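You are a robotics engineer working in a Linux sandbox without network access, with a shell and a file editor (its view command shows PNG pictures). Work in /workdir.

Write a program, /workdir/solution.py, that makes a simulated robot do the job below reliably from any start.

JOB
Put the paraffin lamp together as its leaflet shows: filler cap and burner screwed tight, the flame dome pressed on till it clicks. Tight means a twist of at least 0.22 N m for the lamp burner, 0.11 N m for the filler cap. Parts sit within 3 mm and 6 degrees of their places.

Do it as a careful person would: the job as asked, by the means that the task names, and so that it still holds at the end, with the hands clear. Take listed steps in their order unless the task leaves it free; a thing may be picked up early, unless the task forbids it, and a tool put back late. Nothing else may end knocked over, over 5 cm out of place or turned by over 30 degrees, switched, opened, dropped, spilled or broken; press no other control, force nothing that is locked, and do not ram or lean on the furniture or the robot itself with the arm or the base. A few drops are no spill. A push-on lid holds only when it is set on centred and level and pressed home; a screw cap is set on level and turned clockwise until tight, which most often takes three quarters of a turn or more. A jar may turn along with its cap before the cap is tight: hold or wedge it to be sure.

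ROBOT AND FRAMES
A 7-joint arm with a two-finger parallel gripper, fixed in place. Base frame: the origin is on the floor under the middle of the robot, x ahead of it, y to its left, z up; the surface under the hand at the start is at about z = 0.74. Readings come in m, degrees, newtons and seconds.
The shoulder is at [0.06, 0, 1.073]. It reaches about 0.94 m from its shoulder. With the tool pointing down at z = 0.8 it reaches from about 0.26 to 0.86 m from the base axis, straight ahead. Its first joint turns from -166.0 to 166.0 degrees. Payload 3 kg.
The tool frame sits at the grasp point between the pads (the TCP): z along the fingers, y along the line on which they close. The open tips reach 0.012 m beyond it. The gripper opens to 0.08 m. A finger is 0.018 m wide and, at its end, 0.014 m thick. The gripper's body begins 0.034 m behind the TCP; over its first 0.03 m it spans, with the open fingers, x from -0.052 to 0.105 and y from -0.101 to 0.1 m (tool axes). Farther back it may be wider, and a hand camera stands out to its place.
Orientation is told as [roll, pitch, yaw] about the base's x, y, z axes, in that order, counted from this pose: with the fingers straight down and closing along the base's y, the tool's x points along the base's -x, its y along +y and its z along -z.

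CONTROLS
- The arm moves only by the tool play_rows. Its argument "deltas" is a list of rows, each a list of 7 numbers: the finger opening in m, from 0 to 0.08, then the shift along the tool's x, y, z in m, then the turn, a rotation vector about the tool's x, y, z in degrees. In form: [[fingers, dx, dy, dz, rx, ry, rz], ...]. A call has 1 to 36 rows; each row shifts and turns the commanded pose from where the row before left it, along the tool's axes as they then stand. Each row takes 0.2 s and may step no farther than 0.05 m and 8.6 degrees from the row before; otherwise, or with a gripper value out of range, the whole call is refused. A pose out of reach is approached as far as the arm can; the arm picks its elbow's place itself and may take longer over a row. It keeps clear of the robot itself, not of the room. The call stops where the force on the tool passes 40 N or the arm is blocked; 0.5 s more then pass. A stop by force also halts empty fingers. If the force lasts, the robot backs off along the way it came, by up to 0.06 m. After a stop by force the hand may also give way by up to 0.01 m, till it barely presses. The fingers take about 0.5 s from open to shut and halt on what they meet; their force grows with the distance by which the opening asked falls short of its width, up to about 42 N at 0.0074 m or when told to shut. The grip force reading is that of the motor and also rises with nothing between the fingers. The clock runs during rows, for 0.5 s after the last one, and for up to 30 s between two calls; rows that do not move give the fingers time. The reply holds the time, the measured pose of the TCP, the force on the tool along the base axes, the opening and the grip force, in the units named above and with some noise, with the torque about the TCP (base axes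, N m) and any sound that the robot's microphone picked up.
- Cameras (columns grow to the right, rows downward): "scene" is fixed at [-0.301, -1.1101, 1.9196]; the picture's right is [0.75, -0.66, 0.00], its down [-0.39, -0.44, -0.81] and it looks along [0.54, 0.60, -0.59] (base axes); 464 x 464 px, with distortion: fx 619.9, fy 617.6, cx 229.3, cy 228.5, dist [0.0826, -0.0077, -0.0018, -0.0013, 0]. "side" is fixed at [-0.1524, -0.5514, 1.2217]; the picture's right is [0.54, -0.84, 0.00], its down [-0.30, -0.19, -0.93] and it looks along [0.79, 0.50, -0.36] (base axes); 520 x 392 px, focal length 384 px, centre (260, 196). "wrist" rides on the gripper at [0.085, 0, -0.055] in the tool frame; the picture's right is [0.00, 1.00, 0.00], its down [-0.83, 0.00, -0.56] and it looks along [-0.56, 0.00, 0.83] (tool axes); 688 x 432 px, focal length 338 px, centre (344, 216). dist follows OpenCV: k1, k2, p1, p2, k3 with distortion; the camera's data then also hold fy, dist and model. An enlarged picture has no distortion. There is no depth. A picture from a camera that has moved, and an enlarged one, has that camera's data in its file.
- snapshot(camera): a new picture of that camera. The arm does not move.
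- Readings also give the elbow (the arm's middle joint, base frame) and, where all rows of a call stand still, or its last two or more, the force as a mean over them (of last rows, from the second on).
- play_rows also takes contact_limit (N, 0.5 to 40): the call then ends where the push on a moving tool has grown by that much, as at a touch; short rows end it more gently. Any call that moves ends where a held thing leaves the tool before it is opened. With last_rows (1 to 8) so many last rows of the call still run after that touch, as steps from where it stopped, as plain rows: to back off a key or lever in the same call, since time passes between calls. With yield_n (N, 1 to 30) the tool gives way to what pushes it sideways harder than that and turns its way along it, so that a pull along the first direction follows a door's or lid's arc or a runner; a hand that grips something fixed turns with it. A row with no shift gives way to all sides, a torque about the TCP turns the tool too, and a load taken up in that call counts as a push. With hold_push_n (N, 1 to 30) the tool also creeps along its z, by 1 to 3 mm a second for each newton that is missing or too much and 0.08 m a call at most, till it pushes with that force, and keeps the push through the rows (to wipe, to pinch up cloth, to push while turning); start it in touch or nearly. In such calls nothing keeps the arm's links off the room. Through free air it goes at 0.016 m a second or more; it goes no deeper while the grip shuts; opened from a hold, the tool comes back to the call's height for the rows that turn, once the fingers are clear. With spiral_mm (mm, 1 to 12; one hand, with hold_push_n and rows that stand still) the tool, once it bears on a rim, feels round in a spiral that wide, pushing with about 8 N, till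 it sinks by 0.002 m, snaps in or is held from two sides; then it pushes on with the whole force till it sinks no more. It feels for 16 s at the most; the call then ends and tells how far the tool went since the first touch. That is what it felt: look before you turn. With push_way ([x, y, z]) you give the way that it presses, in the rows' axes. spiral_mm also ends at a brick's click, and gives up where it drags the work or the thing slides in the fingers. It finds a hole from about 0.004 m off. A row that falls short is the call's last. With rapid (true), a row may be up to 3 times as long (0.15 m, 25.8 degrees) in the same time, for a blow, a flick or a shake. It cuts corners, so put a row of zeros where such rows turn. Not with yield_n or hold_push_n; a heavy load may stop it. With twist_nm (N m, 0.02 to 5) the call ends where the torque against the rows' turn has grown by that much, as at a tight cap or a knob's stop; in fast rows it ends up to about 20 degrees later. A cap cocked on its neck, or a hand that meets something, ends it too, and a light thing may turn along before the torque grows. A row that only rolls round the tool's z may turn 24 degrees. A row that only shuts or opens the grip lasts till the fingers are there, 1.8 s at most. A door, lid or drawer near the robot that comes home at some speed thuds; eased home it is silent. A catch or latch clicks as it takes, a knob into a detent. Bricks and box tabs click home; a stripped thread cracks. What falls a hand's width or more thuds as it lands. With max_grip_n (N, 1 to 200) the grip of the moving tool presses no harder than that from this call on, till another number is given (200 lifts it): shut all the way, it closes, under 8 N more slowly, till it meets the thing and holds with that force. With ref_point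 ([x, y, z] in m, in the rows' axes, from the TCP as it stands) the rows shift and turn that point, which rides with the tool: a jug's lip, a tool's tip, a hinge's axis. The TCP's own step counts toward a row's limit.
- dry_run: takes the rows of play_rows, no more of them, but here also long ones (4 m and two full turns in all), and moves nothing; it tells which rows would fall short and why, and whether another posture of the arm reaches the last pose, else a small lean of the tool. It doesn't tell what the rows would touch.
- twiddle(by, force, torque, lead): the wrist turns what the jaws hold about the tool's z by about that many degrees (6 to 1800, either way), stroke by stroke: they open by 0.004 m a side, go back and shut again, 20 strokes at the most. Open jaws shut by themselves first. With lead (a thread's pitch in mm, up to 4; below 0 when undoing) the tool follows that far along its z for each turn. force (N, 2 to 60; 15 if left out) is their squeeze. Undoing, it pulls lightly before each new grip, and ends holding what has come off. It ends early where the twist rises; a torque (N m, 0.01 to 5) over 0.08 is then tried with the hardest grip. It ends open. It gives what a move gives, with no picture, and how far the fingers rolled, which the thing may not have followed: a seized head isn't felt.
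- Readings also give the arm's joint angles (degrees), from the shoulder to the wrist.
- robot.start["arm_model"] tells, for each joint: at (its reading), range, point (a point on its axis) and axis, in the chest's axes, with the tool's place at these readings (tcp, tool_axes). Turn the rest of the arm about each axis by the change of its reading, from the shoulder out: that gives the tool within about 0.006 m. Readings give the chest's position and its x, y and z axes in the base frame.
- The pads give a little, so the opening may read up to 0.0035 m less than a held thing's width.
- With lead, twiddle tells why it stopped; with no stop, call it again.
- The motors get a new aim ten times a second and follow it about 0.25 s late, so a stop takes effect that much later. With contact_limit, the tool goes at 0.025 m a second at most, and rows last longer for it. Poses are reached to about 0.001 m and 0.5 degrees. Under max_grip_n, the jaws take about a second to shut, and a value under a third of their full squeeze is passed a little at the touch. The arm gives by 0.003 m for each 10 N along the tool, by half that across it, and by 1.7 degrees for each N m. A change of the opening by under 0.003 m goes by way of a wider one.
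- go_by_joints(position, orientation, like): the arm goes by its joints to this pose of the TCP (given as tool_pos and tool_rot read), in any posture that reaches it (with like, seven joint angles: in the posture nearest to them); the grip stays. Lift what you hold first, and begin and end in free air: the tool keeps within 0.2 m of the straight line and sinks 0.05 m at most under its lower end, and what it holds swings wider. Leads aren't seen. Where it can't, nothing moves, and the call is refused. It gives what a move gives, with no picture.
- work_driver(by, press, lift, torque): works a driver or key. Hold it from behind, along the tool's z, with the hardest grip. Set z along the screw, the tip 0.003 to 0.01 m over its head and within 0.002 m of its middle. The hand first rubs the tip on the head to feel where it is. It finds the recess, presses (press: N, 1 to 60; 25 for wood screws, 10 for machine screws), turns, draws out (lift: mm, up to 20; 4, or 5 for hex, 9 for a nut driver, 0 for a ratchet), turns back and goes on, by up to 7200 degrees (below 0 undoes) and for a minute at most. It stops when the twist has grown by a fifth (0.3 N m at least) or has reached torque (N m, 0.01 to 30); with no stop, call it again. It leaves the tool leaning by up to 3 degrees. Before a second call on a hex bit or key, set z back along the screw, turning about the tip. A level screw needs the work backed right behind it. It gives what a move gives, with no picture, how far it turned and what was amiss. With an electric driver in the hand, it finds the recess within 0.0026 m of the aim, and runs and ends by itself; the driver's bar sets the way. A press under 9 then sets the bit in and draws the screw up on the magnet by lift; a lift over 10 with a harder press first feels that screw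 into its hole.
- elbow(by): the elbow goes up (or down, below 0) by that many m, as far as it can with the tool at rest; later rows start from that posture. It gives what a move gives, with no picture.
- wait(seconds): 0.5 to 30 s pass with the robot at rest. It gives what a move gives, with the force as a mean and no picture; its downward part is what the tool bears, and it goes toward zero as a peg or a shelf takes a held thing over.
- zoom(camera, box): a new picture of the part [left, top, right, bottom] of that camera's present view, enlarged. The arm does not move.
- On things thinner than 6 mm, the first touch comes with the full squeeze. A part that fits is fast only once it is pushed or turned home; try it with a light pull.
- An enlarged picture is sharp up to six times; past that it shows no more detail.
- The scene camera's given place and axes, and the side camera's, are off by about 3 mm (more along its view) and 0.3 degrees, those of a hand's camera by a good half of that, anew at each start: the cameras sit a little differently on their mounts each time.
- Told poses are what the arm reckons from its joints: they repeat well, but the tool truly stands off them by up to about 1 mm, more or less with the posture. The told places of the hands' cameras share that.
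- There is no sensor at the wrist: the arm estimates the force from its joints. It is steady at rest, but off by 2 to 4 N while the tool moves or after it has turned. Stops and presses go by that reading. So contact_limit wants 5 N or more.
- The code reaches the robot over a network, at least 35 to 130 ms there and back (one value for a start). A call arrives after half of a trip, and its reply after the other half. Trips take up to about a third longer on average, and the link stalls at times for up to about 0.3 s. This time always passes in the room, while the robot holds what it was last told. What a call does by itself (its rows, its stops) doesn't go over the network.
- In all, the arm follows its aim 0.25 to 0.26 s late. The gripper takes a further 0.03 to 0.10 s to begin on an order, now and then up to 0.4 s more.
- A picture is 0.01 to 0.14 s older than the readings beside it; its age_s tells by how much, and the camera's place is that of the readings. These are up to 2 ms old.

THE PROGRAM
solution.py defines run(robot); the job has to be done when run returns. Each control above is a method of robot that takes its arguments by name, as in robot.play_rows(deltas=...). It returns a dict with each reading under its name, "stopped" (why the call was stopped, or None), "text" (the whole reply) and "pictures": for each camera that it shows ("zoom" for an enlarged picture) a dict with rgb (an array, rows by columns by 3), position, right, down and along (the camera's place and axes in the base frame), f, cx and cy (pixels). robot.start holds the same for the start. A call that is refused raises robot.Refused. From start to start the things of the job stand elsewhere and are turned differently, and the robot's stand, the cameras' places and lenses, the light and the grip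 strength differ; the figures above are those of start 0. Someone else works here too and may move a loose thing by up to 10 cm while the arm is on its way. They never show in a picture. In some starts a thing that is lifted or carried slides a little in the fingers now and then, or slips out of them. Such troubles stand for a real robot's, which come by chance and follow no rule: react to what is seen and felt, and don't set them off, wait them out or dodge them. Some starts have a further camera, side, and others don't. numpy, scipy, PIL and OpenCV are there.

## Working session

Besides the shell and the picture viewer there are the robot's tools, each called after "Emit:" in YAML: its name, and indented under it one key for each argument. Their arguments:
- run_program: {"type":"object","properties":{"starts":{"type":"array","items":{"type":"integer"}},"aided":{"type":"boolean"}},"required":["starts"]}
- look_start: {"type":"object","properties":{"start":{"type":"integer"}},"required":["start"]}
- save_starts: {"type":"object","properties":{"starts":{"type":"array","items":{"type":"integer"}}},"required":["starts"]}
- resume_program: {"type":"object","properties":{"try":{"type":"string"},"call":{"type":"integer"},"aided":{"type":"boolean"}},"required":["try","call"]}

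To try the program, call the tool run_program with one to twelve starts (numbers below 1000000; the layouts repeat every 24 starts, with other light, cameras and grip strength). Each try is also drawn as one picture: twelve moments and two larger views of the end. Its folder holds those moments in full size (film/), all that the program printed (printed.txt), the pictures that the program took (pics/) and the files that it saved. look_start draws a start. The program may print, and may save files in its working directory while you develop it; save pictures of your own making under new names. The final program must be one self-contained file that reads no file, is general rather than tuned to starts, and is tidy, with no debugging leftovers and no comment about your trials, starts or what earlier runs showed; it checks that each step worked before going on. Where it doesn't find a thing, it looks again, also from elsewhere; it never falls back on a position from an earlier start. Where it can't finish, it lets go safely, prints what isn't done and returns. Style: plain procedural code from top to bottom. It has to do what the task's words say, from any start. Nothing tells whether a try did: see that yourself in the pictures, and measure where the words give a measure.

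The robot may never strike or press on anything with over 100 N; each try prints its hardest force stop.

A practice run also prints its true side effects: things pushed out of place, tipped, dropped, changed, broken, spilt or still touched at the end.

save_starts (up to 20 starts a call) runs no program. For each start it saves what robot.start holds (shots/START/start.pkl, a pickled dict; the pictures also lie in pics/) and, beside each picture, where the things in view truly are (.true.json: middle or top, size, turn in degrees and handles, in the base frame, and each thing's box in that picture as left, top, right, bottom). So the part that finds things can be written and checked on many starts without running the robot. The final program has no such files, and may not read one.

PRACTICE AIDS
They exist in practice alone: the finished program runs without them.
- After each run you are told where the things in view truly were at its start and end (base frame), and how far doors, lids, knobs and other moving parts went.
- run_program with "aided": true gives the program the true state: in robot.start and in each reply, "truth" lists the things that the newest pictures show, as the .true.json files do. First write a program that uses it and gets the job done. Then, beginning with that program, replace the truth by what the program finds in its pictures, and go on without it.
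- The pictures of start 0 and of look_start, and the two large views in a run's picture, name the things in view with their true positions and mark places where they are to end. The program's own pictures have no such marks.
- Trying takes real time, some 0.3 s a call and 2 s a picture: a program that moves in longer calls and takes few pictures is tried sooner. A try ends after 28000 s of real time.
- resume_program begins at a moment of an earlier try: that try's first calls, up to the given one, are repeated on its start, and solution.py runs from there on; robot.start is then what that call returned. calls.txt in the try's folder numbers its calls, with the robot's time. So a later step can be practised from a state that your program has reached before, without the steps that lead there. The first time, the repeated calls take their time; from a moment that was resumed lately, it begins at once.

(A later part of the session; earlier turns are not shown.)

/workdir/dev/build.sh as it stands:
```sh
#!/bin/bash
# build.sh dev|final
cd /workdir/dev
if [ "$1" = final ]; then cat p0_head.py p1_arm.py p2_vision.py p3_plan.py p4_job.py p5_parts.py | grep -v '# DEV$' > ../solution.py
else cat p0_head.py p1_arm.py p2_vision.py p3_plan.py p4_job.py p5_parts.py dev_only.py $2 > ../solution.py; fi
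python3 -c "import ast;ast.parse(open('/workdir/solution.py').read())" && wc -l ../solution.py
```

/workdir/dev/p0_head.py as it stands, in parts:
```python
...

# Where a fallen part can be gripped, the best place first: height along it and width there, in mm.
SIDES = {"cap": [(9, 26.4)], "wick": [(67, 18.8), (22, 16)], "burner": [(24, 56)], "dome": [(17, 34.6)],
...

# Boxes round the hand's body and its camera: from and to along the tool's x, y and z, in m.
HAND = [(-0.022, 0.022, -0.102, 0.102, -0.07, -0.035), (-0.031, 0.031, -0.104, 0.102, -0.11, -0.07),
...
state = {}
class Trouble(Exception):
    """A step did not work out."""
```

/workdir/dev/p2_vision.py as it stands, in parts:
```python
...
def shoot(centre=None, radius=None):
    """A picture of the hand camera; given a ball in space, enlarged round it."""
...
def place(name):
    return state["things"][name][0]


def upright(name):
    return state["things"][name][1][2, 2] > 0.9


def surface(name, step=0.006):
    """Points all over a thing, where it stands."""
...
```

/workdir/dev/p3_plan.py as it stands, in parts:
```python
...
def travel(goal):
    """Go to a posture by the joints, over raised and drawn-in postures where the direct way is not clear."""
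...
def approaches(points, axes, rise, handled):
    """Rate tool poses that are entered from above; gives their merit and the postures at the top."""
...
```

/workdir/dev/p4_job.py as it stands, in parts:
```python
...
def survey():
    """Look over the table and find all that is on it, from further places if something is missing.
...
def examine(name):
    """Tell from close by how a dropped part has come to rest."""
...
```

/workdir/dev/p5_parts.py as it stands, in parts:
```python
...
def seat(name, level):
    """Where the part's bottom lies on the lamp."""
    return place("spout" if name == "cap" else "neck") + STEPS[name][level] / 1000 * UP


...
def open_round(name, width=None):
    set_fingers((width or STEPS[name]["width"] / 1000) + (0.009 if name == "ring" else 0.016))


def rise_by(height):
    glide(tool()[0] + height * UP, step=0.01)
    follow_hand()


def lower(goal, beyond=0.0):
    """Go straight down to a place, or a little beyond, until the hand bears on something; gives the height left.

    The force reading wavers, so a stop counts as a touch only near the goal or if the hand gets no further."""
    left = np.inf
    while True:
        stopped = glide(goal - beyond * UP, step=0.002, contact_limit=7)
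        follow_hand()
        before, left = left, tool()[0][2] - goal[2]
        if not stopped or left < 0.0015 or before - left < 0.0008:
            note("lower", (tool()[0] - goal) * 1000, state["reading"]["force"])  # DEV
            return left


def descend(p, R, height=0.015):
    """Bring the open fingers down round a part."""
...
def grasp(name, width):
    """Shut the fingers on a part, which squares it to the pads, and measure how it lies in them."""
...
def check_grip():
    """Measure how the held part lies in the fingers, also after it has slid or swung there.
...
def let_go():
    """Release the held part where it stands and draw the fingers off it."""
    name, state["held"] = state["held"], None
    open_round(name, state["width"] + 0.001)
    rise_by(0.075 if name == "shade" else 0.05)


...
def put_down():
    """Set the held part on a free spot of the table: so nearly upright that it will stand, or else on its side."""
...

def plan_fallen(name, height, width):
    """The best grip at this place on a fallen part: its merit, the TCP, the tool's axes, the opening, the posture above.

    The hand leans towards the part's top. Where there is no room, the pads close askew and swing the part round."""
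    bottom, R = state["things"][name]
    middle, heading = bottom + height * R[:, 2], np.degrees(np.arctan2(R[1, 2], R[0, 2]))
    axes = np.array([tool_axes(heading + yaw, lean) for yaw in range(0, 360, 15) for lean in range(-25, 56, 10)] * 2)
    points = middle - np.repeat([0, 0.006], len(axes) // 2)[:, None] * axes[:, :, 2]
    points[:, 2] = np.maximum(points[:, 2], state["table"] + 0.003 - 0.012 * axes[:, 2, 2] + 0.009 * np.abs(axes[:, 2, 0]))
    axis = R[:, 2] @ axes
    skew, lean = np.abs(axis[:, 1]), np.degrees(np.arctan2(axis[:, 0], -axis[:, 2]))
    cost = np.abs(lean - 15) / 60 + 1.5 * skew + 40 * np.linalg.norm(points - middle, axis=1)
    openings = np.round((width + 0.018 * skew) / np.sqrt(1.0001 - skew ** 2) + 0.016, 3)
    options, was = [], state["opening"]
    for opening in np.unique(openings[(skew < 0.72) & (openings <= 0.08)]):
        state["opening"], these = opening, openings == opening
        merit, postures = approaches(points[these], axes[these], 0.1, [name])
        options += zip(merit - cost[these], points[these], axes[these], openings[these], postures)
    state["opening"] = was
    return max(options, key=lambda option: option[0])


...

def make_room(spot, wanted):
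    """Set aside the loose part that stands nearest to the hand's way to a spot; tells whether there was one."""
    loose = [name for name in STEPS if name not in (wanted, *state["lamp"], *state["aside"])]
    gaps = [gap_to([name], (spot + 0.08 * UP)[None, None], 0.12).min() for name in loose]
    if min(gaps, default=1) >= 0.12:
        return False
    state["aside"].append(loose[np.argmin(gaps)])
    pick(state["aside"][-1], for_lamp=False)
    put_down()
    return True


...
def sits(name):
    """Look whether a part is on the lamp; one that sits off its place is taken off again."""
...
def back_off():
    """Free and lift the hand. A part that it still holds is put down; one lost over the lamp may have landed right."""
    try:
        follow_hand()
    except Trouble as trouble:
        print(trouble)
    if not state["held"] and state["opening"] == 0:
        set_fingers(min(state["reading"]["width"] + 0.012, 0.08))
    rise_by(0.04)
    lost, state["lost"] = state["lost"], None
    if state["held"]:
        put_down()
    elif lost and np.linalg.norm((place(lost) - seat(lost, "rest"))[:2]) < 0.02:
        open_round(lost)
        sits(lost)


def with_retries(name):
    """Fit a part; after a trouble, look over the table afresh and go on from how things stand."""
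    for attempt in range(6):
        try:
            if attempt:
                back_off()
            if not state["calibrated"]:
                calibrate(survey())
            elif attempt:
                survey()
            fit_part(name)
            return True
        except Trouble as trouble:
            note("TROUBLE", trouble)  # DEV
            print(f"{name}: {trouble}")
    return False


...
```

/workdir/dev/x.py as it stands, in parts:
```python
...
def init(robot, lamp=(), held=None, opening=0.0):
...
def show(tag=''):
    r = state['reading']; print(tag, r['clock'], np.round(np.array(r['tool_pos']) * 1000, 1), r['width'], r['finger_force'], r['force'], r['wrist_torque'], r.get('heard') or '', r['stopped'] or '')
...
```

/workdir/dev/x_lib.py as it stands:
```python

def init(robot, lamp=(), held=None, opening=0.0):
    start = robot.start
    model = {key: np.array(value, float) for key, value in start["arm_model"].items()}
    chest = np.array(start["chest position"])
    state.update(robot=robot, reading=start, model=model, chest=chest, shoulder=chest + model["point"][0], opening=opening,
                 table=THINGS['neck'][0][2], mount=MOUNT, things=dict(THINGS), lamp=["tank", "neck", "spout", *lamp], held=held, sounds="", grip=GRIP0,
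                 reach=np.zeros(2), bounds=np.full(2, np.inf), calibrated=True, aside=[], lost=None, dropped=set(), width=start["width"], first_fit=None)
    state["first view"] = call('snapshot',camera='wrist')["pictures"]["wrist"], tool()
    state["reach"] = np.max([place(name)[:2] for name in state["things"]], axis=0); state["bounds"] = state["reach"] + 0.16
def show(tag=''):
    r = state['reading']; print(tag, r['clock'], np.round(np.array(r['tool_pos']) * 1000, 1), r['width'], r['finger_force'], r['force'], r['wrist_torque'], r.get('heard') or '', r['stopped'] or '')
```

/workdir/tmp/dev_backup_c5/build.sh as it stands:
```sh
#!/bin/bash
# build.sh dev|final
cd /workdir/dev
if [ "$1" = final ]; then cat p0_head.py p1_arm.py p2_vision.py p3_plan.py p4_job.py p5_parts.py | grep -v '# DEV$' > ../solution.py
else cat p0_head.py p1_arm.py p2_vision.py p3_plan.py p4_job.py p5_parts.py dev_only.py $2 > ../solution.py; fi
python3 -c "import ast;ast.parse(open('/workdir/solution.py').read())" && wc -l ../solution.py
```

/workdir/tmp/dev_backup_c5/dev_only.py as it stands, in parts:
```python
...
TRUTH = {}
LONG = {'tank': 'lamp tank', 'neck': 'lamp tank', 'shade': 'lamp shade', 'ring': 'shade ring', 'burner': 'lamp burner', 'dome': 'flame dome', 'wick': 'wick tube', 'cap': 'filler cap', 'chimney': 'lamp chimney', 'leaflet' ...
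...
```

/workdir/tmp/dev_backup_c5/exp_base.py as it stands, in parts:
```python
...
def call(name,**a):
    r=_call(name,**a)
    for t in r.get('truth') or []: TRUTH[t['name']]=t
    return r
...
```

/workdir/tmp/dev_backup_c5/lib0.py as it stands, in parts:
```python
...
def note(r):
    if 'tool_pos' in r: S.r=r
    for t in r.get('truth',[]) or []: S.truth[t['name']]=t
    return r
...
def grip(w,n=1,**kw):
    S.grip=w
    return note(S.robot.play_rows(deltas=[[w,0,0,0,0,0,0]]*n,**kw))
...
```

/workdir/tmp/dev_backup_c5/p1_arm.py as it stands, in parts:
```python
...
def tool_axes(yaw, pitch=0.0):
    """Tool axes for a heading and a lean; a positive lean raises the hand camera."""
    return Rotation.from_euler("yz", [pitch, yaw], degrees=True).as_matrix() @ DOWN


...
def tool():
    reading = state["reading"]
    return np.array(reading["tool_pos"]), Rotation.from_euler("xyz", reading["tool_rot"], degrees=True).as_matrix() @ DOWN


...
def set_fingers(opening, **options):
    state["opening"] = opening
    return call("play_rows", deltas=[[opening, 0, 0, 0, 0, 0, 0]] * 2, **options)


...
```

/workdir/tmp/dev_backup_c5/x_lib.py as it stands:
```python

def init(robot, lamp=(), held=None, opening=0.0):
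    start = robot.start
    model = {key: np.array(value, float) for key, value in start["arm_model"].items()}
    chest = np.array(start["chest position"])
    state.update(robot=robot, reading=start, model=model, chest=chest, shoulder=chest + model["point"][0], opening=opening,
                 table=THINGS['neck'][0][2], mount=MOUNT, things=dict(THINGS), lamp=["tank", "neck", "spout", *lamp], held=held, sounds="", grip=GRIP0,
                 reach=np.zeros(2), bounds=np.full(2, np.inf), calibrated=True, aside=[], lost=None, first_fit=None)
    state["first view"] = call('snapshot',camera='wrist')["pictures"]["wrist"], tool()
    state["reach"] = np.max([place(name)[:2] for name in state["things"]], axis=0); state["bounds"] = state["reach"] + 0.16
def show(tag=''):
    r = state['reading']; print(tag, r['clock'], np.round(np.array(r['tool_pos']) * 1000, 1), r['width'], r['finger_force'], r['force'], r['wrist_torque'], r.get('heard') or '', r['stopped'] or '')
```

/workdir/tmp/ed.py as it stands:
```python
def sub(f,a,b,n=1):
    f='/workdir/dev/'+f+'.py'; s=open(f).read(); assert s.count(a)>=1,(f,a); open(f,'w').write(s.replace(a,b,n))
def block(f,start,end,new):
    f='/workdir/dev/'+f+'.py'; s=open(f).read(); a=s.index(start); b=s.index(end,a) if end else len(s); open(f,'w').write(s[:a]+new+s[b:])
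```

```bash
cd /workdir; grep -v "travel\|prism" runs/034_start1/log.txt | grep -v "found \(tank\|ring\|dome\|burner\)" | cut -c1-210
```

```text
22 t522 found shade 0.699 0.574 err[ 0.2 -1.1] 135 [-0.439 -0.761 -0.477]
22 t522 found wick 0.362 0.803 err[-0.2 -1.8] 289 [-0.986 -0.086 0.146]
22 t522 found cap 0.487 0.698 err[1.5 2. ] 129 [0 0 1]
22 t522 found chimney 0.435 0.769 err[2.  4.5] 28 [0.996 -0 -0.087]
31 t568 examine chimney 0.314 [0.996 -0.023 -0.087] err[ 1.6 -0. ] fit01
31 t568 examine chimney 0.314 [0.996 -0.011 -0.087] err[1.  0.2] fit02
31 t568 examine chimney 0.314 [0.996 -0.009 -0.087] err[ 0.6 -0.2] fit03
31 t568 fallen chimney 0.09 0.512 0.052 [9.7 9.6 0.3 139 5.2 56.1 -173] [-0.423 0.004 -0.906] [0.94 0 -0.342]
39 t590 lower [0.131 0.207 0.086] (-0.9 0 -0.7)
40 t592 grip chimney 0.038 27.4
41 t592 inhand chimney 0.755 30 [1.14 0.382 -0.679] [0.06 0.001 0.168] fit04
42 t596 put down chimney [0.46 0.063 0.739] 70.3 0
49 t605 inhand chimney 0.747 30 [-4.9 -0.9 5.3] [-0.7 0 -1.8] fit05
55 t611 inhand chimney 0.809 30 [0.285 -0.04 0.179] [-0.068 0.021 -0.171] fit06
57 t616 lower [0.462 0.061 0.495] (0.3 -1 -0.4)
75 t640 STOP go_by_joints the held thing left the tool; the commanded pose is now the measured one
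75 t640 HEARD thud go_by_joints
75 t640 TROUBLE the arm was stopped on its way: the held thing left the tool; the commanded pose is now the measured one
96 t669 found shade 0.685 0.585 err[-0.3 -1.1] 140 [-0.439 -0.761 -0.477]
96 t669 found wick 0.383 0.789 err[-0.2 -1.8] 285 [-0.986 -0.086 0.146]
96 t669 found cap 0.494 0.704 err[1. 2.] 135 [0 0 1]
96 t669 found chimney 0.537 0.775 err[ 0.7 -1.6] 31 [-0.903 -0.421 -0.087]
107 t717 examine cap 0.446 [-0.938 0.347 0] err[ 1.3 -0.5] fit07
107 t717 examine cap 0.446 [-0.931 0.365 0] err[0.9 0.2] fit08
107 t717 examine cap 0.446 [-0.936 0.351 0] err[ 0.5 -0.3] fit09
107 t717 fallen cap 0.009 0.209 0.042 [36.2 5.8 -0.6 152 -98.9 36.4 -32.4] [0.662 -0.248 -0.707] [-0.707 -0 -0.707]
115 t737 lower [-0.551 0.218 0.571] (-0.4 0.5 0.5)
119 t741 grip cap 0.026 27
120 t741 inhand cap 0.822 30 [1.9 0.6 -1.6] [0.505 -0.047 -0.498] fit10
121 t746 put down cap [0.45 0.161 0.744] -44.3 -20
128 t763 inhand cap 0.862 30 [2 -0.5 -0.2] [-0.164 -0.043 0.161] fit11
130 t769 lower [1.23 -0.247 1.29] (-1.9 0.8 3)
152 t799 found shade 0.688 0.599 err[-0.3 -1.1] 143 [-0.439 -0.761 -0.477]
152 t799 found wick 0.355 0.809 err[-0.2 -3.3] 291 [-0.986 -0.086 0.146]
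152 t799 found cap 0.654 0.798 err[ 1. -1.] 145 [0 0 1]
152 t799 found chimney 0.517 0.787 err[-0.3 -1.6] 29 [-0.903 -0.421 -0.087]
162 t846 examine cap 0.495 [0 0 1] err[ 0.9 -1.3] fit12
162 t846 examine cap 0.495 [0 0 1] err[ 0.5 -0.9] fit13
162 t846 examine cap 0.495 [0 0 1] err[ 0.3 -1. ] fit14
174 t873 examine wick 0.489 [-0.982 -0.121 0.146] err[ 0.6 -1.8] fit15
174 t873 examine wick 0.489 [-0.982 -0.122 0.146] err[ 0.6 -1.3] fit16
174 t873 examine wick 0.489 [-0.982 -0.121 0.146] err[ 0.2 -1.3] fit17
174 t873 fallen wick 0.067 -1.6 0.048 [-22.7 52.9 0 65.8 0.1 76.3 0.2] [-0.238 0.101 -0.966] [0.865 -0.495 0.081]
184 t909 lower [0.022 -0.089 0.206] (-1.2 -0.8 0.9)
185 t911 grip wick 0.0333 26.9
185 t911 TROUBLE the fingers missed the wick
207 t940 found shade 0.702 0.55 err[ 1.2 -1.6] 147 [-0.439 -0.761 -0.477]
207 t940 found wick 0.371 0.803 err[ 0.3 -1.8] 292 [-0.986 -0.086 0.146]
207 t940 found cap 0.642 0.803 err[ 1. -1.] 5 [0 0 1]
207 t940 found chimney 0.539 0.788 err[ 0.7 -1.6] 31 [-0.903 -0.421 -0.087]
221 t993 examine shade 0.553 [-0.452 -0.754 -0.477] err[ 0.7 -1.3] fit18
221 t993 examine shade 0.553 [-0.453 -0.753 -0.477] err[ 0.9 -0.6] fit19
221 t993 examine shade 0.553 [-0.451 -0.754 -0.477] err[ 0.7 -1.4] fit20
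221 t993 fallen shade 0.079 -0.434 0.072 [15.8 24.4 8.3 123 87.1 30.4 50.4] [0.193 0.68 -0.707] [-0.938 -0.227 -0.263]
232 t1042 lower [0.236 1.06 -0.489] (-0.9 0.4 1)
237 t1046 grip shade 0.0037 27
237 t1046 TROUBLE the fingers missed the shade
242 t1054 STOP go_by_joints the held thing left the tool; the commanded pose is now the measured one
242 t1054 HEARD thud go_by_joints
```

View /workdir/runs/034_start1/film.png

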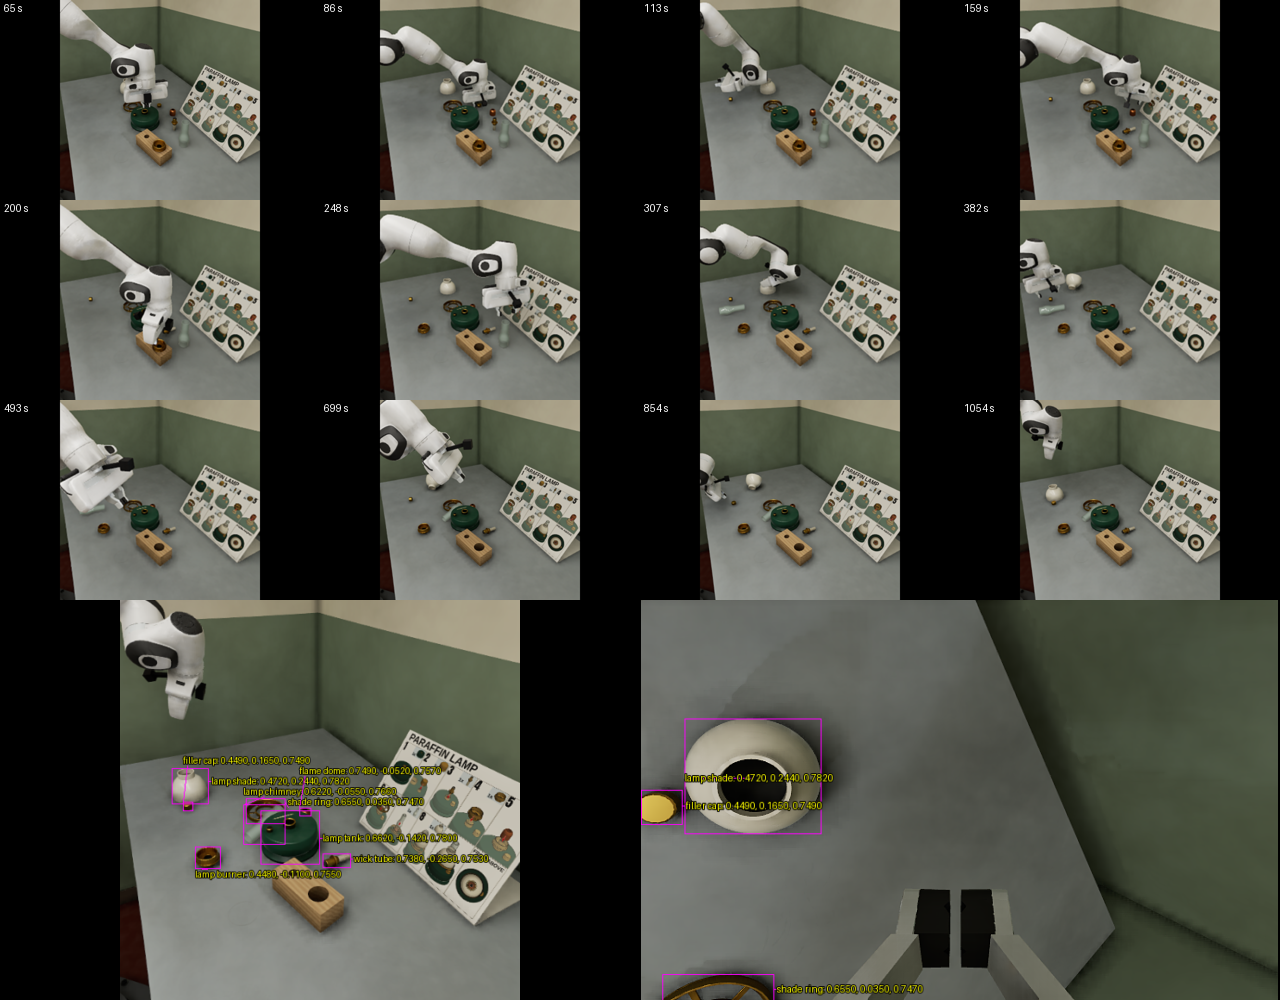

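```bash
cd /workdir; ls runs/027_start4 | grep -v fit; grep -l thud runs/*/log.txt; grep -n "STOP\|HEARD\|TROUBLE" runs/027_start4/log.txt runs/027_start6/log.txt runs/031_start*/log.txt runs/032_start1/log.txt runs/033_start1/log.txt runs/02[89]*/log.txt runs/030*/log.txt | grep -v "snap" | cut -c1-170 | head -50
```

```text
calls.txt
film
film.png
log.txt
pics
printed.txt
solution.py
runs/027_start4/log.txt
runs/034_start1/log.txt
runs/027_start4/log.txt:162:500 t716 TROUBLE the shade does not go down to its place
runs/027_start4/log.txt:190:547 t792 TROUBLE not found: tank
runs/027_start4/log.txt:213:588 t873 HEARD thud go_by_joints
runs/027_start4/log.txt:214:588 t873 TROUBLE the shade has slipped out of the fingers
runs/027_start4/log.txt:244:635 t956 TROUBLE not found: tank, shade
runs/027_start4/log.txt:275:682 t1045 TROUBLE not found: tank, shade
runs/027_start4/log.txt:306:729 t1136 TROUBLE not found: tank, shade
runs/027_start6/log.txt:152:455 t625 TROUBLE the shade has slipped out of the fingers
runs/027_start6/log.txt:187:512 t716 TROUBLE not found: tank
runs/027_start6/log.txt:222:569 t820 TROUBLE not found: tank
runs/027_start6/log.txt:257:626 t924 TROUBLE not found: tank
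runs/027_start6/log.txt:292:683 t1029 TROUBLE not found: tank
runs/027_start6/log.txt:327:739 t1132 TROUBLE not found: tank
runs/031_start1/log.txt:37:73 t106 STOP play_rows stopped in row 6: the force on the tool changed by as much as was asked; the commanded pose now lies on the ro
runs/031_start1/log.txt:38:75 t108 STOP play_rows stopped in row 3: the force on the tool changed by as much as was asked; the commanded pose now lies on the ro
runs/031_start1/log.txt:39:77 t111 STOP play_rows stopped in row 3: the force on the tool changed by as much as was asked; the commanded pose now lies on the ro
runs/031_start1/log.txt:40:79 t113 STOP play_rows stopped in row 3: the force on the tool changed by as much as was asked; the commanded pose now lies on the ro
runs/031_start1/log.txt:66:166 t261 STOP play_rows stopped in row 13: the force on the tool changed by as much as was asked; the commanded pose now lies on the r
runs/031_start1/log.txt:81:208 t308 STOP play_rows stopped in row 12: the force on the tool changed by as much as was asked; the commanded pose now lies on the r
runs/031_start1/log.txt:82:210 t310 STOP play_rows stopped in row 3: the force on the tool changed by as much as was asked; the commanded pose now lies on the ro
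runs/031_start1/log.txt:83:212 t312 STOP play_rows stopped in row 3: the force on the tool changed by as much as was asked; the commanded pose now lies on the ro
runs/031_start1/log.txt:84:214 t314 STOP play_rows stopped in row 3: the force on the tool changed by as much as was asked; the commanded pose now lies on the ro
runs/031_start1/log.txt:157:438 t649 STOP play_rows stopped in row 12: the force on the tool changed by as much as was asked; the commanded pose now lies on the r
runs/031_start1/log.txt:173:481 t701 STOP play_rows stopped in row 12: the force on the tool changed by as much as was asked; the commanded pose now lies on the r
runs/031_start1/log.txt:174:483 t703 STOP play_rows stopped in row 3: the force on the tool changed by as much as was asked; the commanded pose now lies on the ro
runs/031_start1/log.txt:175:485 t706 STOP play_rows stopped in row 3: the force on the tool changed by as much as was asked; the commanded pose now lies on the ro
runs/031_start1/log.txt:176:487 t708 STOP play_rows stopped in row 3: the force on the tool changed by as much as was asked; the commanded pose now lies on the ro
runs/031_start1/log.txt:191:527 t755 STOP play_rows stopped in row 5: the force on the tool changed by as much as was asked; the commanded pose now lies on the ro
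runs/031_start1/log.txt:192:529 t757 STOP play_rows stopped in row 4: the force on the tool changed by as much as was asked; the commanded pose now lies on the ro
runs/031_start1/log.txt:193:531 t761 STOP play_rows stopped in row 10: the force on the tool changed by as much as was asked; the commanded pose now lies on the r
runs/031_start1/log.txt:194:533 t764 STOP play_rows stopped in row 3: the force on the tool changed by as much as was asked; the commanded pose now lies on the ro
runs/031_start1/log.txt:209:577 t824 STOP play_rows stopped in row 12: the force on the tool changed by as much as was asked; the commanded pose now lies on the r
runs/031_start2/log.txt:28:38 t66 TROUBLE the views of the tank do not agree
runs/031_start2/log.txt:65:108 t175 STOP play_rows stopped in row 8: the force on the tool changed by as much as was asked; the commanded pose now lies on the ro
runs/031_start2/log.txt:91:190 t331 STOP play_rows stopped in row 12: the force on the tool changed by as much as was asked; the commanded pose now lies on the r
runs/031_start2/log.txt:106:228 t374 STOP play_rows stopped in row 11: the force on the tool changed by as much as was asked; the commanded pose now lies on the r
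runs/031_start2/log.txt:151:365 t598 TROUBLE the fingers missed the dome
runs/031_start2/log.txt:177:422 t681 STOP play_rows stopped in row 12: the force on the tool changed by as much as was asked; the commanded pose now lies on the r
runs/031_start2/log.txt:193:467 t730 STOP play_rows stopped in row 12: the force on the tool changed by as much as was asked; the commanded pose now lies on the r
runs/031_start2/log.txt:208:507 t776 STOP play_rows stopped in row 12: the force on the tool changed by as much as was asked; the commanded pose now lies on the r
runs/031_start2/log.txt:209:509 t778 STOP play_rows stopped in row 3: the force on the tool changed by as much as was asked; the commanded pose now lies on the ro
runs/031_start2/log.txt:210:511 t781 STOP play_rows stopped in row 3: the force on the tool changed by as much as was asked; the commanded pose now lies on the ro
runs/031_start2/log.txt:211:513 t783 STOP play_rows stopped in row 3: the force on the tool changed by as much as was asked; the commanded pose now lies on the ro
runs/031_start2/log.txt:219:521 t793 TROUBLE the shade is not where it was seen
runs/031_start2/log.txt:242:582 t888 STOP play_rows stopped in row 14: the force on the tool changed by as much as was asked; the commanded pose now lies on the r
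runs/031_start3/log.txt:28:38 t66 TROUBLE the views of the tank do not agree
runs/031_start3/log.txt:65:112 t178 STOP play_rows stopped in row 6: the force on the tool changed by as much as was asked; the commanded pose now lies on the ro
runs/031_start3/log.txt:66:114 t180 STOP play_rows stopped in row 3: the force on the tool changed by as much as was asked; the commanded pose now lies on the ro
runs/031_start3/log.txt:67:116 t182 STOP play_rows stopped in row 3: the force on the tool changed by as much as was asked; the commanded pose now lies on the ro
runs/031_start3/log.txt:68:118 t185 STOP play_rows stopped in row 3: the force on the tool changed by as much as was asked; the commanded pose now lies on the ro
```

```bash
cd /workdir/tmp; python3 - <<'E'
from ed import *
block('p0_head','# Where a fallen part','# Boxes round','''# Where a fallen part can be gripped: height along it and width there in mm, and how far askew in degrees.
# From the first place it can be stood up.
SIDES = {"cap": [(9, 26.4, 30)], "wick": [(68, 18.8, 15), (20, 16, 45)], "burner": [(24, 56, 15)],
         "dome": [(16, 34.6, 30)], "chimney": [(97, 35.8, 30), (120, 35.8, 15), (38, 52.4, 15)], "shade": [(79, 50.4, 0)]}

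''')
sub('p5_parts','def lower(goal','''def draw_off():
    """Lift the open fingers over the top of whatever stands between them."""
    p, points = tool()[0], np.vstack([surface(name) for name in state["things"]])
    top = points[np.linalg.norm((points - p)[:, :2], axis=1) < 0.05, 2].max(initial=0)
    rise_by(max(0.05, top + 0.03 - p[2]))


def lower(goal''')
sub('p5_parts','    rise_by(0.075 if name == "shade" else 0.05)\n','    draw_off()\n')
block('p5_parts','def plan_fallen(','def make_room(','''def fallen_grips(name, side):
    """Grips at one place on a fallen part: merit, width, opening, TCP, tool axes and the posture above.

    The hand leans towards the part's top. Where there is no room, the pads close askew and swing the part round."""
    bottom, R = state["things"][name]
    middle, heading = bottom + side[0] / 1000 * R[:, 2], np.degrees(np.arctan2(R[1, 2], R[0, 2]))
    axes = np.array([tool_axes(heading + yaw, lean) for yaw in range(0, 360, 15) for lean in range(-25, 56, 10)] * 2)
    points = middle - np.repeat([0, 0.006], len(axes) // 2)[:, None] * axes[:, :, 2]
    points[:, 2] = np.maximum(points[:, 2], state["table"] + 0.003 - 0.012 * axes[:, 2, 2] + 0.009 * np.abs(axes[:, 2, 0]))
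    axis = R[:, 2] @ axes
    skew, lean = np.abs(axis[:, 1]), np.degrees(np.arctan2(axis[:, 0], -axis[:, 2]))
    cost = (np.abs(lean - 15) / 60 if side == SIDES[name][0] else 1.5) + 1.5 * skew + 40 * np.linalg.norm(points - middle, axis=1)
    openings = np.round((side[1] + 18 * skew) / np.sqrt(1.0001 - skew ** 2) + 16) / 1000
    grips, was = [], state["opening"]
    for opening in np.unique(openings[skew < np.sin(np.radians(side[2] + 1))]):
        state["opening"], these = opening, np.flatnonzero(openings == opening)
        for k, merit, posture in zip(these, *approaches(points[these], axes[these], 0.1, [name])):
            grips.append((merit - cost[k], side[1] / 1000, float(opening), points[k], axes[k], posture))
    state["opening"] = was
    return grips


def stand_up(name):
    """Stand a dropped part upright on the table. One that lies awkwardly is first laid down in a better way."""
    for _ in range(5):
        examine(name)
        if upright(name):
            state["dropped"].remove(name)
            return
        grips = [grip for side in SIDES[name] for grip in fallen_grips(name, side)]
        merit, width, opening, p, R, posture = max(grips, key=lambda grip: grip[0])
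        note("fallen", name, merit, width, opening, posture, R[:, 2], state["things"][name][1][:, 2] @ R)  # DEV
        if np.isfinite(merit):
            travel(posture)
            set_fingers(opening)
            descend(p, R, 0.03)
            grasp(name, width)
            rise_by(0.1)
            put_down()
            survey()
        elif not make_room(place(name), name):
            raise Trouble(f"the hand can't get at the fallen {name}")
    raise Trouble(f"the {name} does not stay upright")


''')
block('p5_parts','    if not state["held"] and state["opening"] == 0:','def with_retries','''    lost, state["lost"] = state["lost"], None
    if state["held"]:
        rise_by(0.04)
        put_down()
        return
    if state["opening"] == 0:
        set_fingers(min(state["reading"]["width"] + 0.012, 0.08))
    draw_off()
    if lost and np.linalg.norm((place(lost) - seat(lost, "rest"))[:2]) < 0.02:
        open_round(lost)
        sits(lost)


''')
E
cd ..; cat > dev/x1.py <<'E'
def run(robot):
    init(robot, opening=0.004); state['dropped'] = {'cap', 'wick', 'chimney', 'shade', 'burner'}
    survey(); state['dropped'] -= {'cap', 'burner'}
    for name in ('chimney', 'wick', 'shade'):
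        try: stand_up(name)
        except Trouble as t: print(name, t); note('TROUBLE', t); back_off(); survey()
        call('snapshot', camera='scene'); print(TRUTH[LONG[name]], state['sounds'])
E
cat dev/x_state.py dev/x_lib.py dev/x1.py > dev/x.py; dev/build.sh dev x.py
```

```text
1490 ../solution.py
```

Emit:
resume_program:
  try: "033_start1"
  call: 316
  aided: true

```text
start 1: the program ran to its end; ended at 1157 s after 269 calls; force stops 0; side effects: none; picture: runs/035_start1/film.png
truly, at the start (base frame, m): lamp tank middle [0.662, -0.142, 0.78], turned 179.0 degrees; wick tube middle [0.773, -0.265, 0.78], turned 79.0 degrees; shade ring middle [0.653, 0.029, 0.746], turned -22.0 degrees; lamp chimney middle [0.761, -0.371, 0.807], turned 81.0 degrees; lamp shade middle [0.693, 0.232, 0.782], turned 28.0 degrees; filler cap middle [0.8, -0.041, 0.749], turned 67.0 degrees; lamp burner middle [0.627, -0.38, 0.799], turned -75.0 degrees; flame dome middle [0.832, -0.148, 0.757], turned 115.0 degrees
truly, at the end (base frame, m): lamp tank middle [0.662, -0.142, 0.78], turned 179.0 degrees; wick tube middle [0.459, 0.066, 0.78], turned -11.0 degrees; shade ring middle [0.653, 0.029, 0.746], turned -22.0 degrees; lamp chimney middle [0.44, -0.348, 0.807], turned -110.0 degrees; lamp shade middle [0.62, 0.299, 0.783], turned 152.0 degrees; filler cap middle [0.439, 0.208, 0.754], turned 70.0 degrees; lamp burner middle [0.448, -0.11, 0.755], turned 58.0 degrees; flame dome middle [0.749, -0.052, 0.757], turned 116.0 degrees; wooden wick holder middle [0.616, -0.342, 0.768], turned -75.0 degrees
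{'name': 'lamp chimney', 'centre': [0.44, -0.348, 0.807], 'size': [0.053, 0.053, 0.135], 'yaw': -110.0, 'tilt': 0, 'foot_top_z': [0.74, 0.875]} 
{'name': 'wick tube', 'centre': [0.459, 0.066, 0.78], 'size': [0.031, 0.031, 0.079], 'yaw': -11.0, 'tilt': 0, 'foot_top_z': [0.74, 0.819]} 
shade the shade has slipped out of the fingers
{'name': 'lamp shade', 'centre': [0.62, 0.299, 0.783], 'size': [0.106, 0.106, 0.084], 'yaw': 152.0, 'tilt': 119, 'foot_top_z': [0.708, 0.857]}
```

```bash
cd /workdir; grep -v "travel\|prism" runs/035_start1/log.txt | grep -v "found \(tank\|ring\|dome\|burner\|cap\)" | cut -c1-210
```

```text
22 t520 found shade 0.697 0.574 err[ 0.2 -1.1] 140 [-0.439 -0.761 -0.477]
22 t520 found wick 0.366 0.793 err[-0.2 -1.8] 281 [-0.986 -0.086 0.146]
22 t520 found chimney 0.432 0.773 err[2.  4.5] 29 [0.996 -0 -0.087]
31 t565 examine chimney 0.32 [0.996 -0.023 -0.087] err[ 1.6 -0.1] fit01
31 t565 examine chimney 0.32 [0.996 -0.011 -0.087] err[1.2 0.4] fit02
31 t565 examine chimney 0.32 [0.996 -0.009 -0.087] err[ 0.7 -0.1] fit03
31 t565 fallen chimney 0.376 0.0358 0.052 [9.5 10.6 0.3 138 5.1 56.5 -174] [-0.423 0.004 -0.906] [0.94 -0 -0.342]
39 t590 lower [-0.088 0.192 -0.404] (-1.1 0.4 -0.1)
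44 t594 grip chimney 0.0375 27
45 t594 inhand chimney 0.806 30 [0.861 0.413 -0.811] [0.126 0.007 0.351] fit04
46 t598 put down chimney [0.441 -0.348 0.739] 70.4 0
54 t608 inhand chimney 0.815 30 [-2.3 -1.3 0.2] [-0.009 -0.01 -0.025] fit05
56 t614 lower [0.011 -0.068 -0.136] (1.6 0.9 -0.4)
78 t642 found shade 0.678 0.571 err[ 0.2 -1.1] 137 [-0.439 -0.761 -0.477]
78 t642 found wick 0.365 0.79 err[ 0.3 -3.3] 289 [-0.986 -0.086 0.146]
78 t642 found chimney 0.619 0.482 err[ 0.5 -1. ] 28 [0 0 1]
88 t690 examine chimney 0.478 [0 0 1] err[ 0.4 -0.9] fit06
88 t690 examine chimney 0.478 [0 0 1] err[ 0.5 -0.5] fit07
88 t690 examine chimney 0.478 [0 0 1] err[-0.5 -0.4] fit08
100 t712 examine wick 0.433 [-0.982 -0.122 0.146] err[ 0.5 -1.6] fit09
100 t712 examine wick 0.433 [-0.982 -0.122 0.146] err[ 0.9 -1.2] fit10
100 t712 examine wick 0.433 [-0.982 -0.12 0.146] err[ 0.1 -1.3] fit11
100 t712 fallen wick -0.988 0.016 0.037 [-20.6 54.4 -0.3 65.7 -1 64.8 -12.2] [-0.086 0.012 -0.996] [0.965 -0.256 -0.062]
109 t757 lower [0.564 -0.334 -0.219] (0.3 -0.6 0.1)
114 t762 grip wick 0.0147 27.4
115 t762 inhand wick 0.608 30 [-1.6 -1.3 -0.1] [-0.01 -0.001 -0.152] fit12
116 t767 put down wick [0.459 0.063 0.747] 86.1 81.6
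123 t778 inhand wick 0.615 30 [0.468 0.018 0.526] [-0 -0.001 -0.001] fit13
125 t784 lower [0.303 0.467 -0.829] (1 -0.2 0.9)
146 t812 found shade 0.682 0.593 err[-0.3 -1.1] 143 [-0.439 -0.761 -0.477]
146 t812 found wick 0.384 0.753 err[ 1.  -0.4] 285 [-0.93 -0.338 0.146]
146 t812 found chimney 0.619 0.472 err[ 0.5 -1. ] 5 [0 0 1]
155 t858 examine wick 0.433 [-0.928 -0.342 0.146] err[ 1.2 -1.1] fit14
155 t858 examine wick 0.433 [-0.929 -0.34 0.146] err[ 0.9 -0.6] fit15
155 t858 examine wick 0.433 [-0.929 -0.34 0.146] err[ 0.7 -0.6] fit16
155 t858 fallen wick -0.0957 0.0188 0.04 [20.9 -4.7 -4.8 163 108 8 -126] [0.346 0.243 -0.906] [0.804 0.256 -0.536]
165 t903 lower [-0.142 0.266 0.456] (-0.2 -0.2 -1)
170 t907 grip wick 0.018 26.5
171 t907 inhand wick 0.565 30 [-3.1 -1 1.2] [0.068 0.011 0.102] fit17
172 t912 put down wick [0.46 0.063 0.739] 56.4 0
179 t922 inhand wick 0.516 30 [-2.7 1.2 -2.6] [0.517 0.009 0.793] fit18
182 t928 lower [-0.7 0.3 1.8] (0.2 -0.2 0.5)
203 t955 found shade 0.697 0.574 err[ 0.2 -1.1] 138 [-0.439 -0.761 -0.477]
203 t955 found wick 0.656 0.571 err[1.5 0. ] 275 [0 0 1]
203 t955 found chimney 0.62 0.479 err[ 0.5 -1. ] 5 [0 0 1]
212 t1002 examine wick 0.673 [0 0 1] err[ 0.7 -0.8] fit19
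212 t1002 examine wick 0.673 [0 0 1] err[ 0.7 -0.3] fit20
212 t1002 examine wick 0.673 [0 0 1] err[ 0.3 -0.4] fit21
225 t1043 examine shade 0.563 [-0.466 -0.745 -0.477] err[ 1.3 -1.5] fit22
225 t1043 examine shade 0.563 [-0.456 -0.751 -0.477] err[ 0.8 -0.9] fit23
225 t1043 examine shade 0.563 [-0.452 -0.754 -0.477] err[ 0.7 -1.5] fit24
225 t1043 fallen shade -0.95 0.0504 0.066 [-27.2 37.5 45.1 131 -37.4 -2.8 -195] [0.295 0.492 -0.819] [-0.994 0 -0.113]
236 t1088 lower [0.322 0.369 0.796] (-0.3 -1.5 2.2)
241 t1092 grip shade 0.0498 26.9
242 t1092 inhand shade 0.921 1 [1.2 1.4 0.7] [0.071 -0.001 -0.596] fit25
243 t1095 STOP play_rows stopped in row 10: the held thing left the tool; the commanded pose is now the measured one
243 t1095 TROUBLE the shade has slipped out of the fingers
268 t1129 found shade 0.668 0.576 err[ 0.3 -1.3] 142 [-0.504 -0.72 -0.477]
268 t1129 found wick 0.655 0.571 err[1.5 0. ] 5 [0 0 1]
268 t1129 found chimney 0.601 0.464 err[ 0.5 -1. ] 5 [0 0 1]
```

```bash
cd /workdir
cat > dev/x1.py <<'E'
def run(robot):
    init(robot, opening=0.004); state['dropped'] = {'wick', 'chimney', 'shade'}
    survey()
    name = 'shade'
    for k in range(3):
        examine(name)
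        if upright(name): break
        merit, width, opening, p, R, posture = max(fallen_grips(name, SIDES[name][0]), key=lambda grip: grip[0])
        note("fallen", name, merit, width, opening, posture, R[:, 2], state["things"][name][1][:, 2] @ R)
        travel(posture); set_fingers(opening); descend(p, R, 0.03)
        try:
            grasp(name, width)
            for j in range(8):
                rise_by(0.012); call('snapshot', camera='scene'); t = TRUTH[LONG[name]]; show(str((t['centre'], t['tilt'])))
                if j % 2: shoot()
            check_grip(); put_down(); break
        except Trouble as t: print(name, t); back_off()
    call('snapshot', camera='scene'); print(TRUTH[LONG[name]], state['sounds'])
E
cat dev/x_state.py dev/x_lib.py dev/x1.py > dev/x.py; dev/build.sh dev x.py
```

```text
1501 ../solution.py
```

Emit:
resume_program:
  try: "033_start1"
  call: 316
  aided: true

```text
start 1: the program ran to its end; ended at 661 s after 83 calls; force stops 0; side effects: none; picture: runs/036_start1/film.png
truly, at the start (base frame, m): lamp tank middle [0.662, -0.142, 0.78], turned 179.0 degrees; wick tube middle [0.773, -0.265, 0.78], turned 79.0 degrees; shade ring middle [0.653, 0.029, 0.746], turned -22.0 degrees; lamp chimney middle [0.761, -0.371, 0.807], turned 81.0 degrees; lamp shade middle [0.693, 0.232, 0.782], turned 28.0 degrees; filler cap middle [0.8, -0.041, 0.749], turned 67.0 degrees; lamp burner middle [0.627, -0.38, 0.799], turned -75.0 degrees; flame dome middle [0.832, -0.148, 0.757], turned 115.0 degrees
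truly, at the end (base frame, m): lamp tank middle [0.662, -0.142, 0.78], turned 179.0 degrees; wick tube middle [0.74, -0.269, 0.754], turned 94.0 degrees; shade ring middle [0.653, 0.029, 0.746], turned -22.0 degrees; lamp chimney middle [0.427, 0.08, 0.764], turned -172.0 degrees; lamp shade middle [0.363, -0.272, 0.782], turned 50.0 degrees; filler cap middle [0.439, 0.208, 0.754], turned 70.0 degrees; lamp burner middle [0.448, -0.11, 0.755], turned 58.0 degrees; flame dome middle [0.749, -0.052, 0.757], turned 116.0 degrees; wooden wick holder middle [0.616, -0.342, 0.768], turned -75.0 degrees
([0.613, 0.307, 0.794], 118) 627.1 [594.2 274.4 780.2] 0.0498 27.1 [0.1, 0.8, -0.6] [-0.26, 0.03, 0.0]  
([0.613, 0.306, 0.806], 119) 628.3 [594.5 273.3 792.5] 0.0498 27.1 [-1.1, -0.1, -1.7] [-0.11, -0.22, 0.2]  
([0.614, 0.306, 0.818], 119) 629.4 [594.5 273.7 804.6] 0.0498 26.7 [-1.1, -0.3, -1.3] [-0.13, 0.17, -0.01]  
([0.613, 0.306, 0.83], 119) 630.5 [594.1 273.7 816.3] 0.0498 27.0 [0.2, -0.5, -2.3] [-0.02, 0.02, 0.03]  
([0.613, 0.306, 0.842], 119) 631.7 [594.5 273.7 828.7] 0.0498 27.3 [-1.9, -0.2, -1.6] [-0.19, -0.18, 0.01]  
([0.613, 0.306, 0.854], 119) 632.8 [594.  273.9 840.6] 0.0498 27.1 [-0.4, -0.5, -1.6] [0.06, 0.03, -0.1]  
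([0.614, 0.306, 0.866], 119) 633.9 [594.5 274.2 852. ] 0.0498 27.5 [0.0, -1.4, -1.9] [-0.1, 0.12, 0.1]  
([0.614, 0.306, 0.878], 119) 635.0 [594.7 273.4 864.5] 0.0498 27.1 [-0.6, -1.2, -2.8] [0.01, -0.05, 0.1]  
{'name': 'lamp shade', 'centre': [0.363, -0.272, 0.782], 'size': [0.106, 0.106, 0.084], 'yaw': 50.0, 'tilt': 0, 'foot_top_z': [0.74, 0.824]}
```

```bash
cd /workdir; dev/build.sh dev
```

```text
1468 ../solution.py
```

Emit:
run_program:
  starts: [7,8,9,10,11]
  aided: true

```text
start 7: the program ran to its end; ended at 621 s after 433 calls; force stops 0; side effects: none; picture: runs/037_start7/film.png
truly, at the start (base frame, m): lamp tank middle [0.531, -0.101, 0.78], turned -78.0 degrees; wick tube middle [0.492, -0.52, 0.78], turned -150.0 degrees; shade ring middle [0.738, -0.135, 0.746], turned 20.0 degrees; lamp chimney middle [0.781, 0.054, 0.807], turned 13.0 degrees; lamp shade middle [0.65, 0.121, 0.782], turned 136.0 degrees; filler cap middle [0.406, -0.275, 0.749], turned -35.0 degrees; lamp burner middle [0.69, -0.417, 0.799], turned -107.0 degrees; flame dome middle [0.837, -0.354, 0.757], turned 143.0 degrees
truly, at the end (base frame, m): lamp tank middle [0.53, -0.101, 0.78], turned -79.0 degrees; wick tube middle [0.53, -0.101, 0.809], turned -110.0 degrees; shade ring middle [0.53, -0.1, 0.833], turned 20.0 degrees; lamp chimney middle [0.531, -0.1, 0.894], turned -7.0 degrees; lamp shade middle [0.531, -0.099, 0.871], turned 111.0 degrees; filler cap middle [0.541, -0.155, 0.816], turned -39.0 degrees; lamp burner middle [0.53, -0.101, 0.826], turned -102.0 degrees; flame dome middle [0.53, -0.101, 0.844], turned 102.0 degrees; wooden wick holder middle [0.702, -0.379, 0.768], turned -107.0 degrees
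cap: the cap is not where it was seen
there is no clear way for the arm
The lamp is put together.

start 8: the program ran to its end; ended at 651 s after 432 calls; force stops 0; side effects: none; picture: runs/037_start8/film.png
truly, at the start (base frame, m): lamp tank middle [0.572, -0.002, 0.78], turned -9.0 degrees; wick tube middle [0.501, -0.4, 0.78], turned 6.0 degrees; shade ring middle [0.794, 0.076, 0.746], turned -92.0 degrees; lamp chimney middle [0.629, 0.167, 0.807], turned 17.0 degrees; lamp shade middle [0.694, 0.383, 0.782], turned -109.0 degrees; filler cap middle [0.721, -0.048, 0.749], turned 76.0 degrees; lamp burner middle [0.436, -0.234, 0.799], turned -96.0 degrees; flame dome middle [0.521, 0.136, 0.757], turned -138.0 degrees; wooden wick holder middle [0.44, -0.194, 0.768], turned -96.0 degrees
truly, at the end (base frame, m): lamp tank middle [0.571, 0.0, 0.78], turned -13.0 degrees; wick tube middle [0.571, 0.0, 0.809], turned 42.0 degrees; shade ring middle [0.571, 0.0, 0.833], turned -102.0 degrees; lamp chimney middle [0.571, 0.001, 0.894], turned -3.0 degrees; lamp shade middle [0.571, 0.0, 0.871], turned -139.0 degrees; filler cap middle [0.625, -0.012, 0.816], turned 72.0 degrees; lamp burner middle [0.571, 0.0, 0.826], turned -87.0 degrees; flame dome middle [0.571, 0.0, 0.844], turned -167.0 degrees; wooden wick holder middle [0.44, -0.194, 0.768], turned -96.0 degrees
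The lamp is put together.

start 9: the program ran to its end; ended at 654 s after 454 calls; force stops 0; side effects: none; picture: runs/037_start9/film.png
truly, at the start (base frame, m): lamp tank middle [0.756, -0.202, 0.78], turned 180.0 degrees; wick tube middle [0.779, -0.515, 0.78], turned 150.0 degrees; shade ring middle [0.485, -0.077, 0.746], turned -64.0 degrees; lamp chimney middle [0.786, 0.007, 0.807], turned -170.0 degrees; lamp shade middle [0.833, 0.154, 0.782], turned 63.0 degrees; filler cap middle [0.855, -0.03, 0.749], turned 116.0 degrees; lamp burner middle [0.656, -0.427, 0.799], turned -101.0 degrees; flame dome middle [0.613, -0.189, 0.757], turned -8.0 degrees
truly, at the end (base frame, m): lamp tank middle [0.755, -0.202, 0.78], turned 179.0 degrees; wick tube middle [0.755, -0.202, 0.809], turned 169.0 degrees; shade ring middle [0.756, -0.201, 0.833], turned -74.0 degrees; lamp chimney middle [0.756, -0.202, 0.894], turned 170.0 degrees; lamp shade middle [0.756, -0.201, 0.871], turned 53.0 degrees; filler cap middle [0.7, -0.201, 0.816], turned 104.0 degrees; lamp burner middle [0.755, -0.202, 0.826], turned -97.0 degrees; flame dome middle [0.755, -0.202, 0.844], turned -19.0 degrees; wooden wick holder middle [0.664, -0.388, 0.768], turned -101.0 degrees; lamp leaflet middle [1.038, -0.366, 0.873], turned -83.0 degrees
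there is no clear way for the arm
The lamp is put together.

start 10: the program ran to its end; ended at 732 s after 472 calls; force stops 0; side effects: none; picture: runs/037_start10/film.png
truly, at the start (base frame, m): lamp tank middle [0.677, -0.148, 0.78], turned -123.0 degrees; wick tube middle [0.674, -0.445, 0.78], turned 63.0 degrees; shade ring middle [0.571, 0.074, 0.746], turned -73.0 degrees; lamp chimney middle [0.9, 0.034, 0.807], turned -64.0 degrees; lamp shade middle [0.62, 0.291, 0.782], turned -42.0 degrees; filler cap middle [0.806, -0.438, 0.749], turned -2.0 degrees; lamp burner middle [0.574, -0.44, 0.799], turned -66.0 degrees; flame dome middle [0.523, -0.112, 0.757], turned 172.0 degrees; wooden wick holder middle [0.557, -0.404, 0.768], turned -66.0 degrees
truly, at the end (base frame, m): lamp tank middle [0.674, -0.148, 0.78], turned -139.0 degrees; wick tube middle [0.674, -0.148, 0.809], turned 66.0 degrees; shade ring middle [0.675, -0.148, 0.833], turned -94.0 degrees; lamp chimney middle [0.674, -0.148, 0.894], turned -85.0 degrees; lamp shade middle [0.676, -0.148, 0.871], turned -82.0 degrees; filler cap middle [0.632, -0.184, 0.816], turned -148.0 degrees; lamp burner middle [0.674, -0.148, 0.826], turned -69.0 degrees; flame dome middle [0.674, -0.148, 0.844], turned 172.0 degrees; wooden wick holder middle [0.557, -0.404, 0.768], turned -66.0 degrees
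The lamp is put together.

start 11: the program ran to its end; ended at 755 s after 503 calls; force stops 0; side effects: none; picture: runs/037_start11/film.png
truly, at the start (base frame, m): lamp tank middle [0.778, -0.009, 0.78], turned 10.0 degrees; wick tube middle [0.685, -0.163, 0.78], turned -53.0 degrees; shade ring middle [0.541, -0.058, 0.746], turned 2.0 degrees; lamp chimney middle [0.732, 0.189, 0.807], turned -70.0 degrees; lamp shade middle [0.779, 0.322, 0.782], turned 138.0 degrees; filler cap middle [0.763, -0.153, 0.749], turned -160.0 degrees; lamp burner middle [0.626, -0.4, 0.799], turned -118.0 degrees; flame dome middle [0.889, -0.196, 0.757], turned -41.0 degrees
truly, at the end (base frame, m): lamp tank middle [0.777, -0.008, 0.78], turned 8.0 degrees; wick tube middle [0.778, -0.008, 0.809], turned -45.0 degrees; shade ring middle [0.777, -0.007, 0.833], turned 12.0 degrees; lamp chimney middle [0.776, -0.007, 0.894], turned -92.0 degrees; lamp shade middle [0.777, -0.006, 0.871], turned 125.0 degrees; filler cap middle [0.832, 0.0, 0.816], turned 158.0 degrees; lamp burner middle [0.777, -0.008, 0.826], turned -106.0 degrees; flame dome middle [0.777, -0.008, 0.844], turned -35.0 degrees
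dome: the dome is not where it was seen
chimney: the chimney has slipped out of the fingers
The lamp is put together.
```

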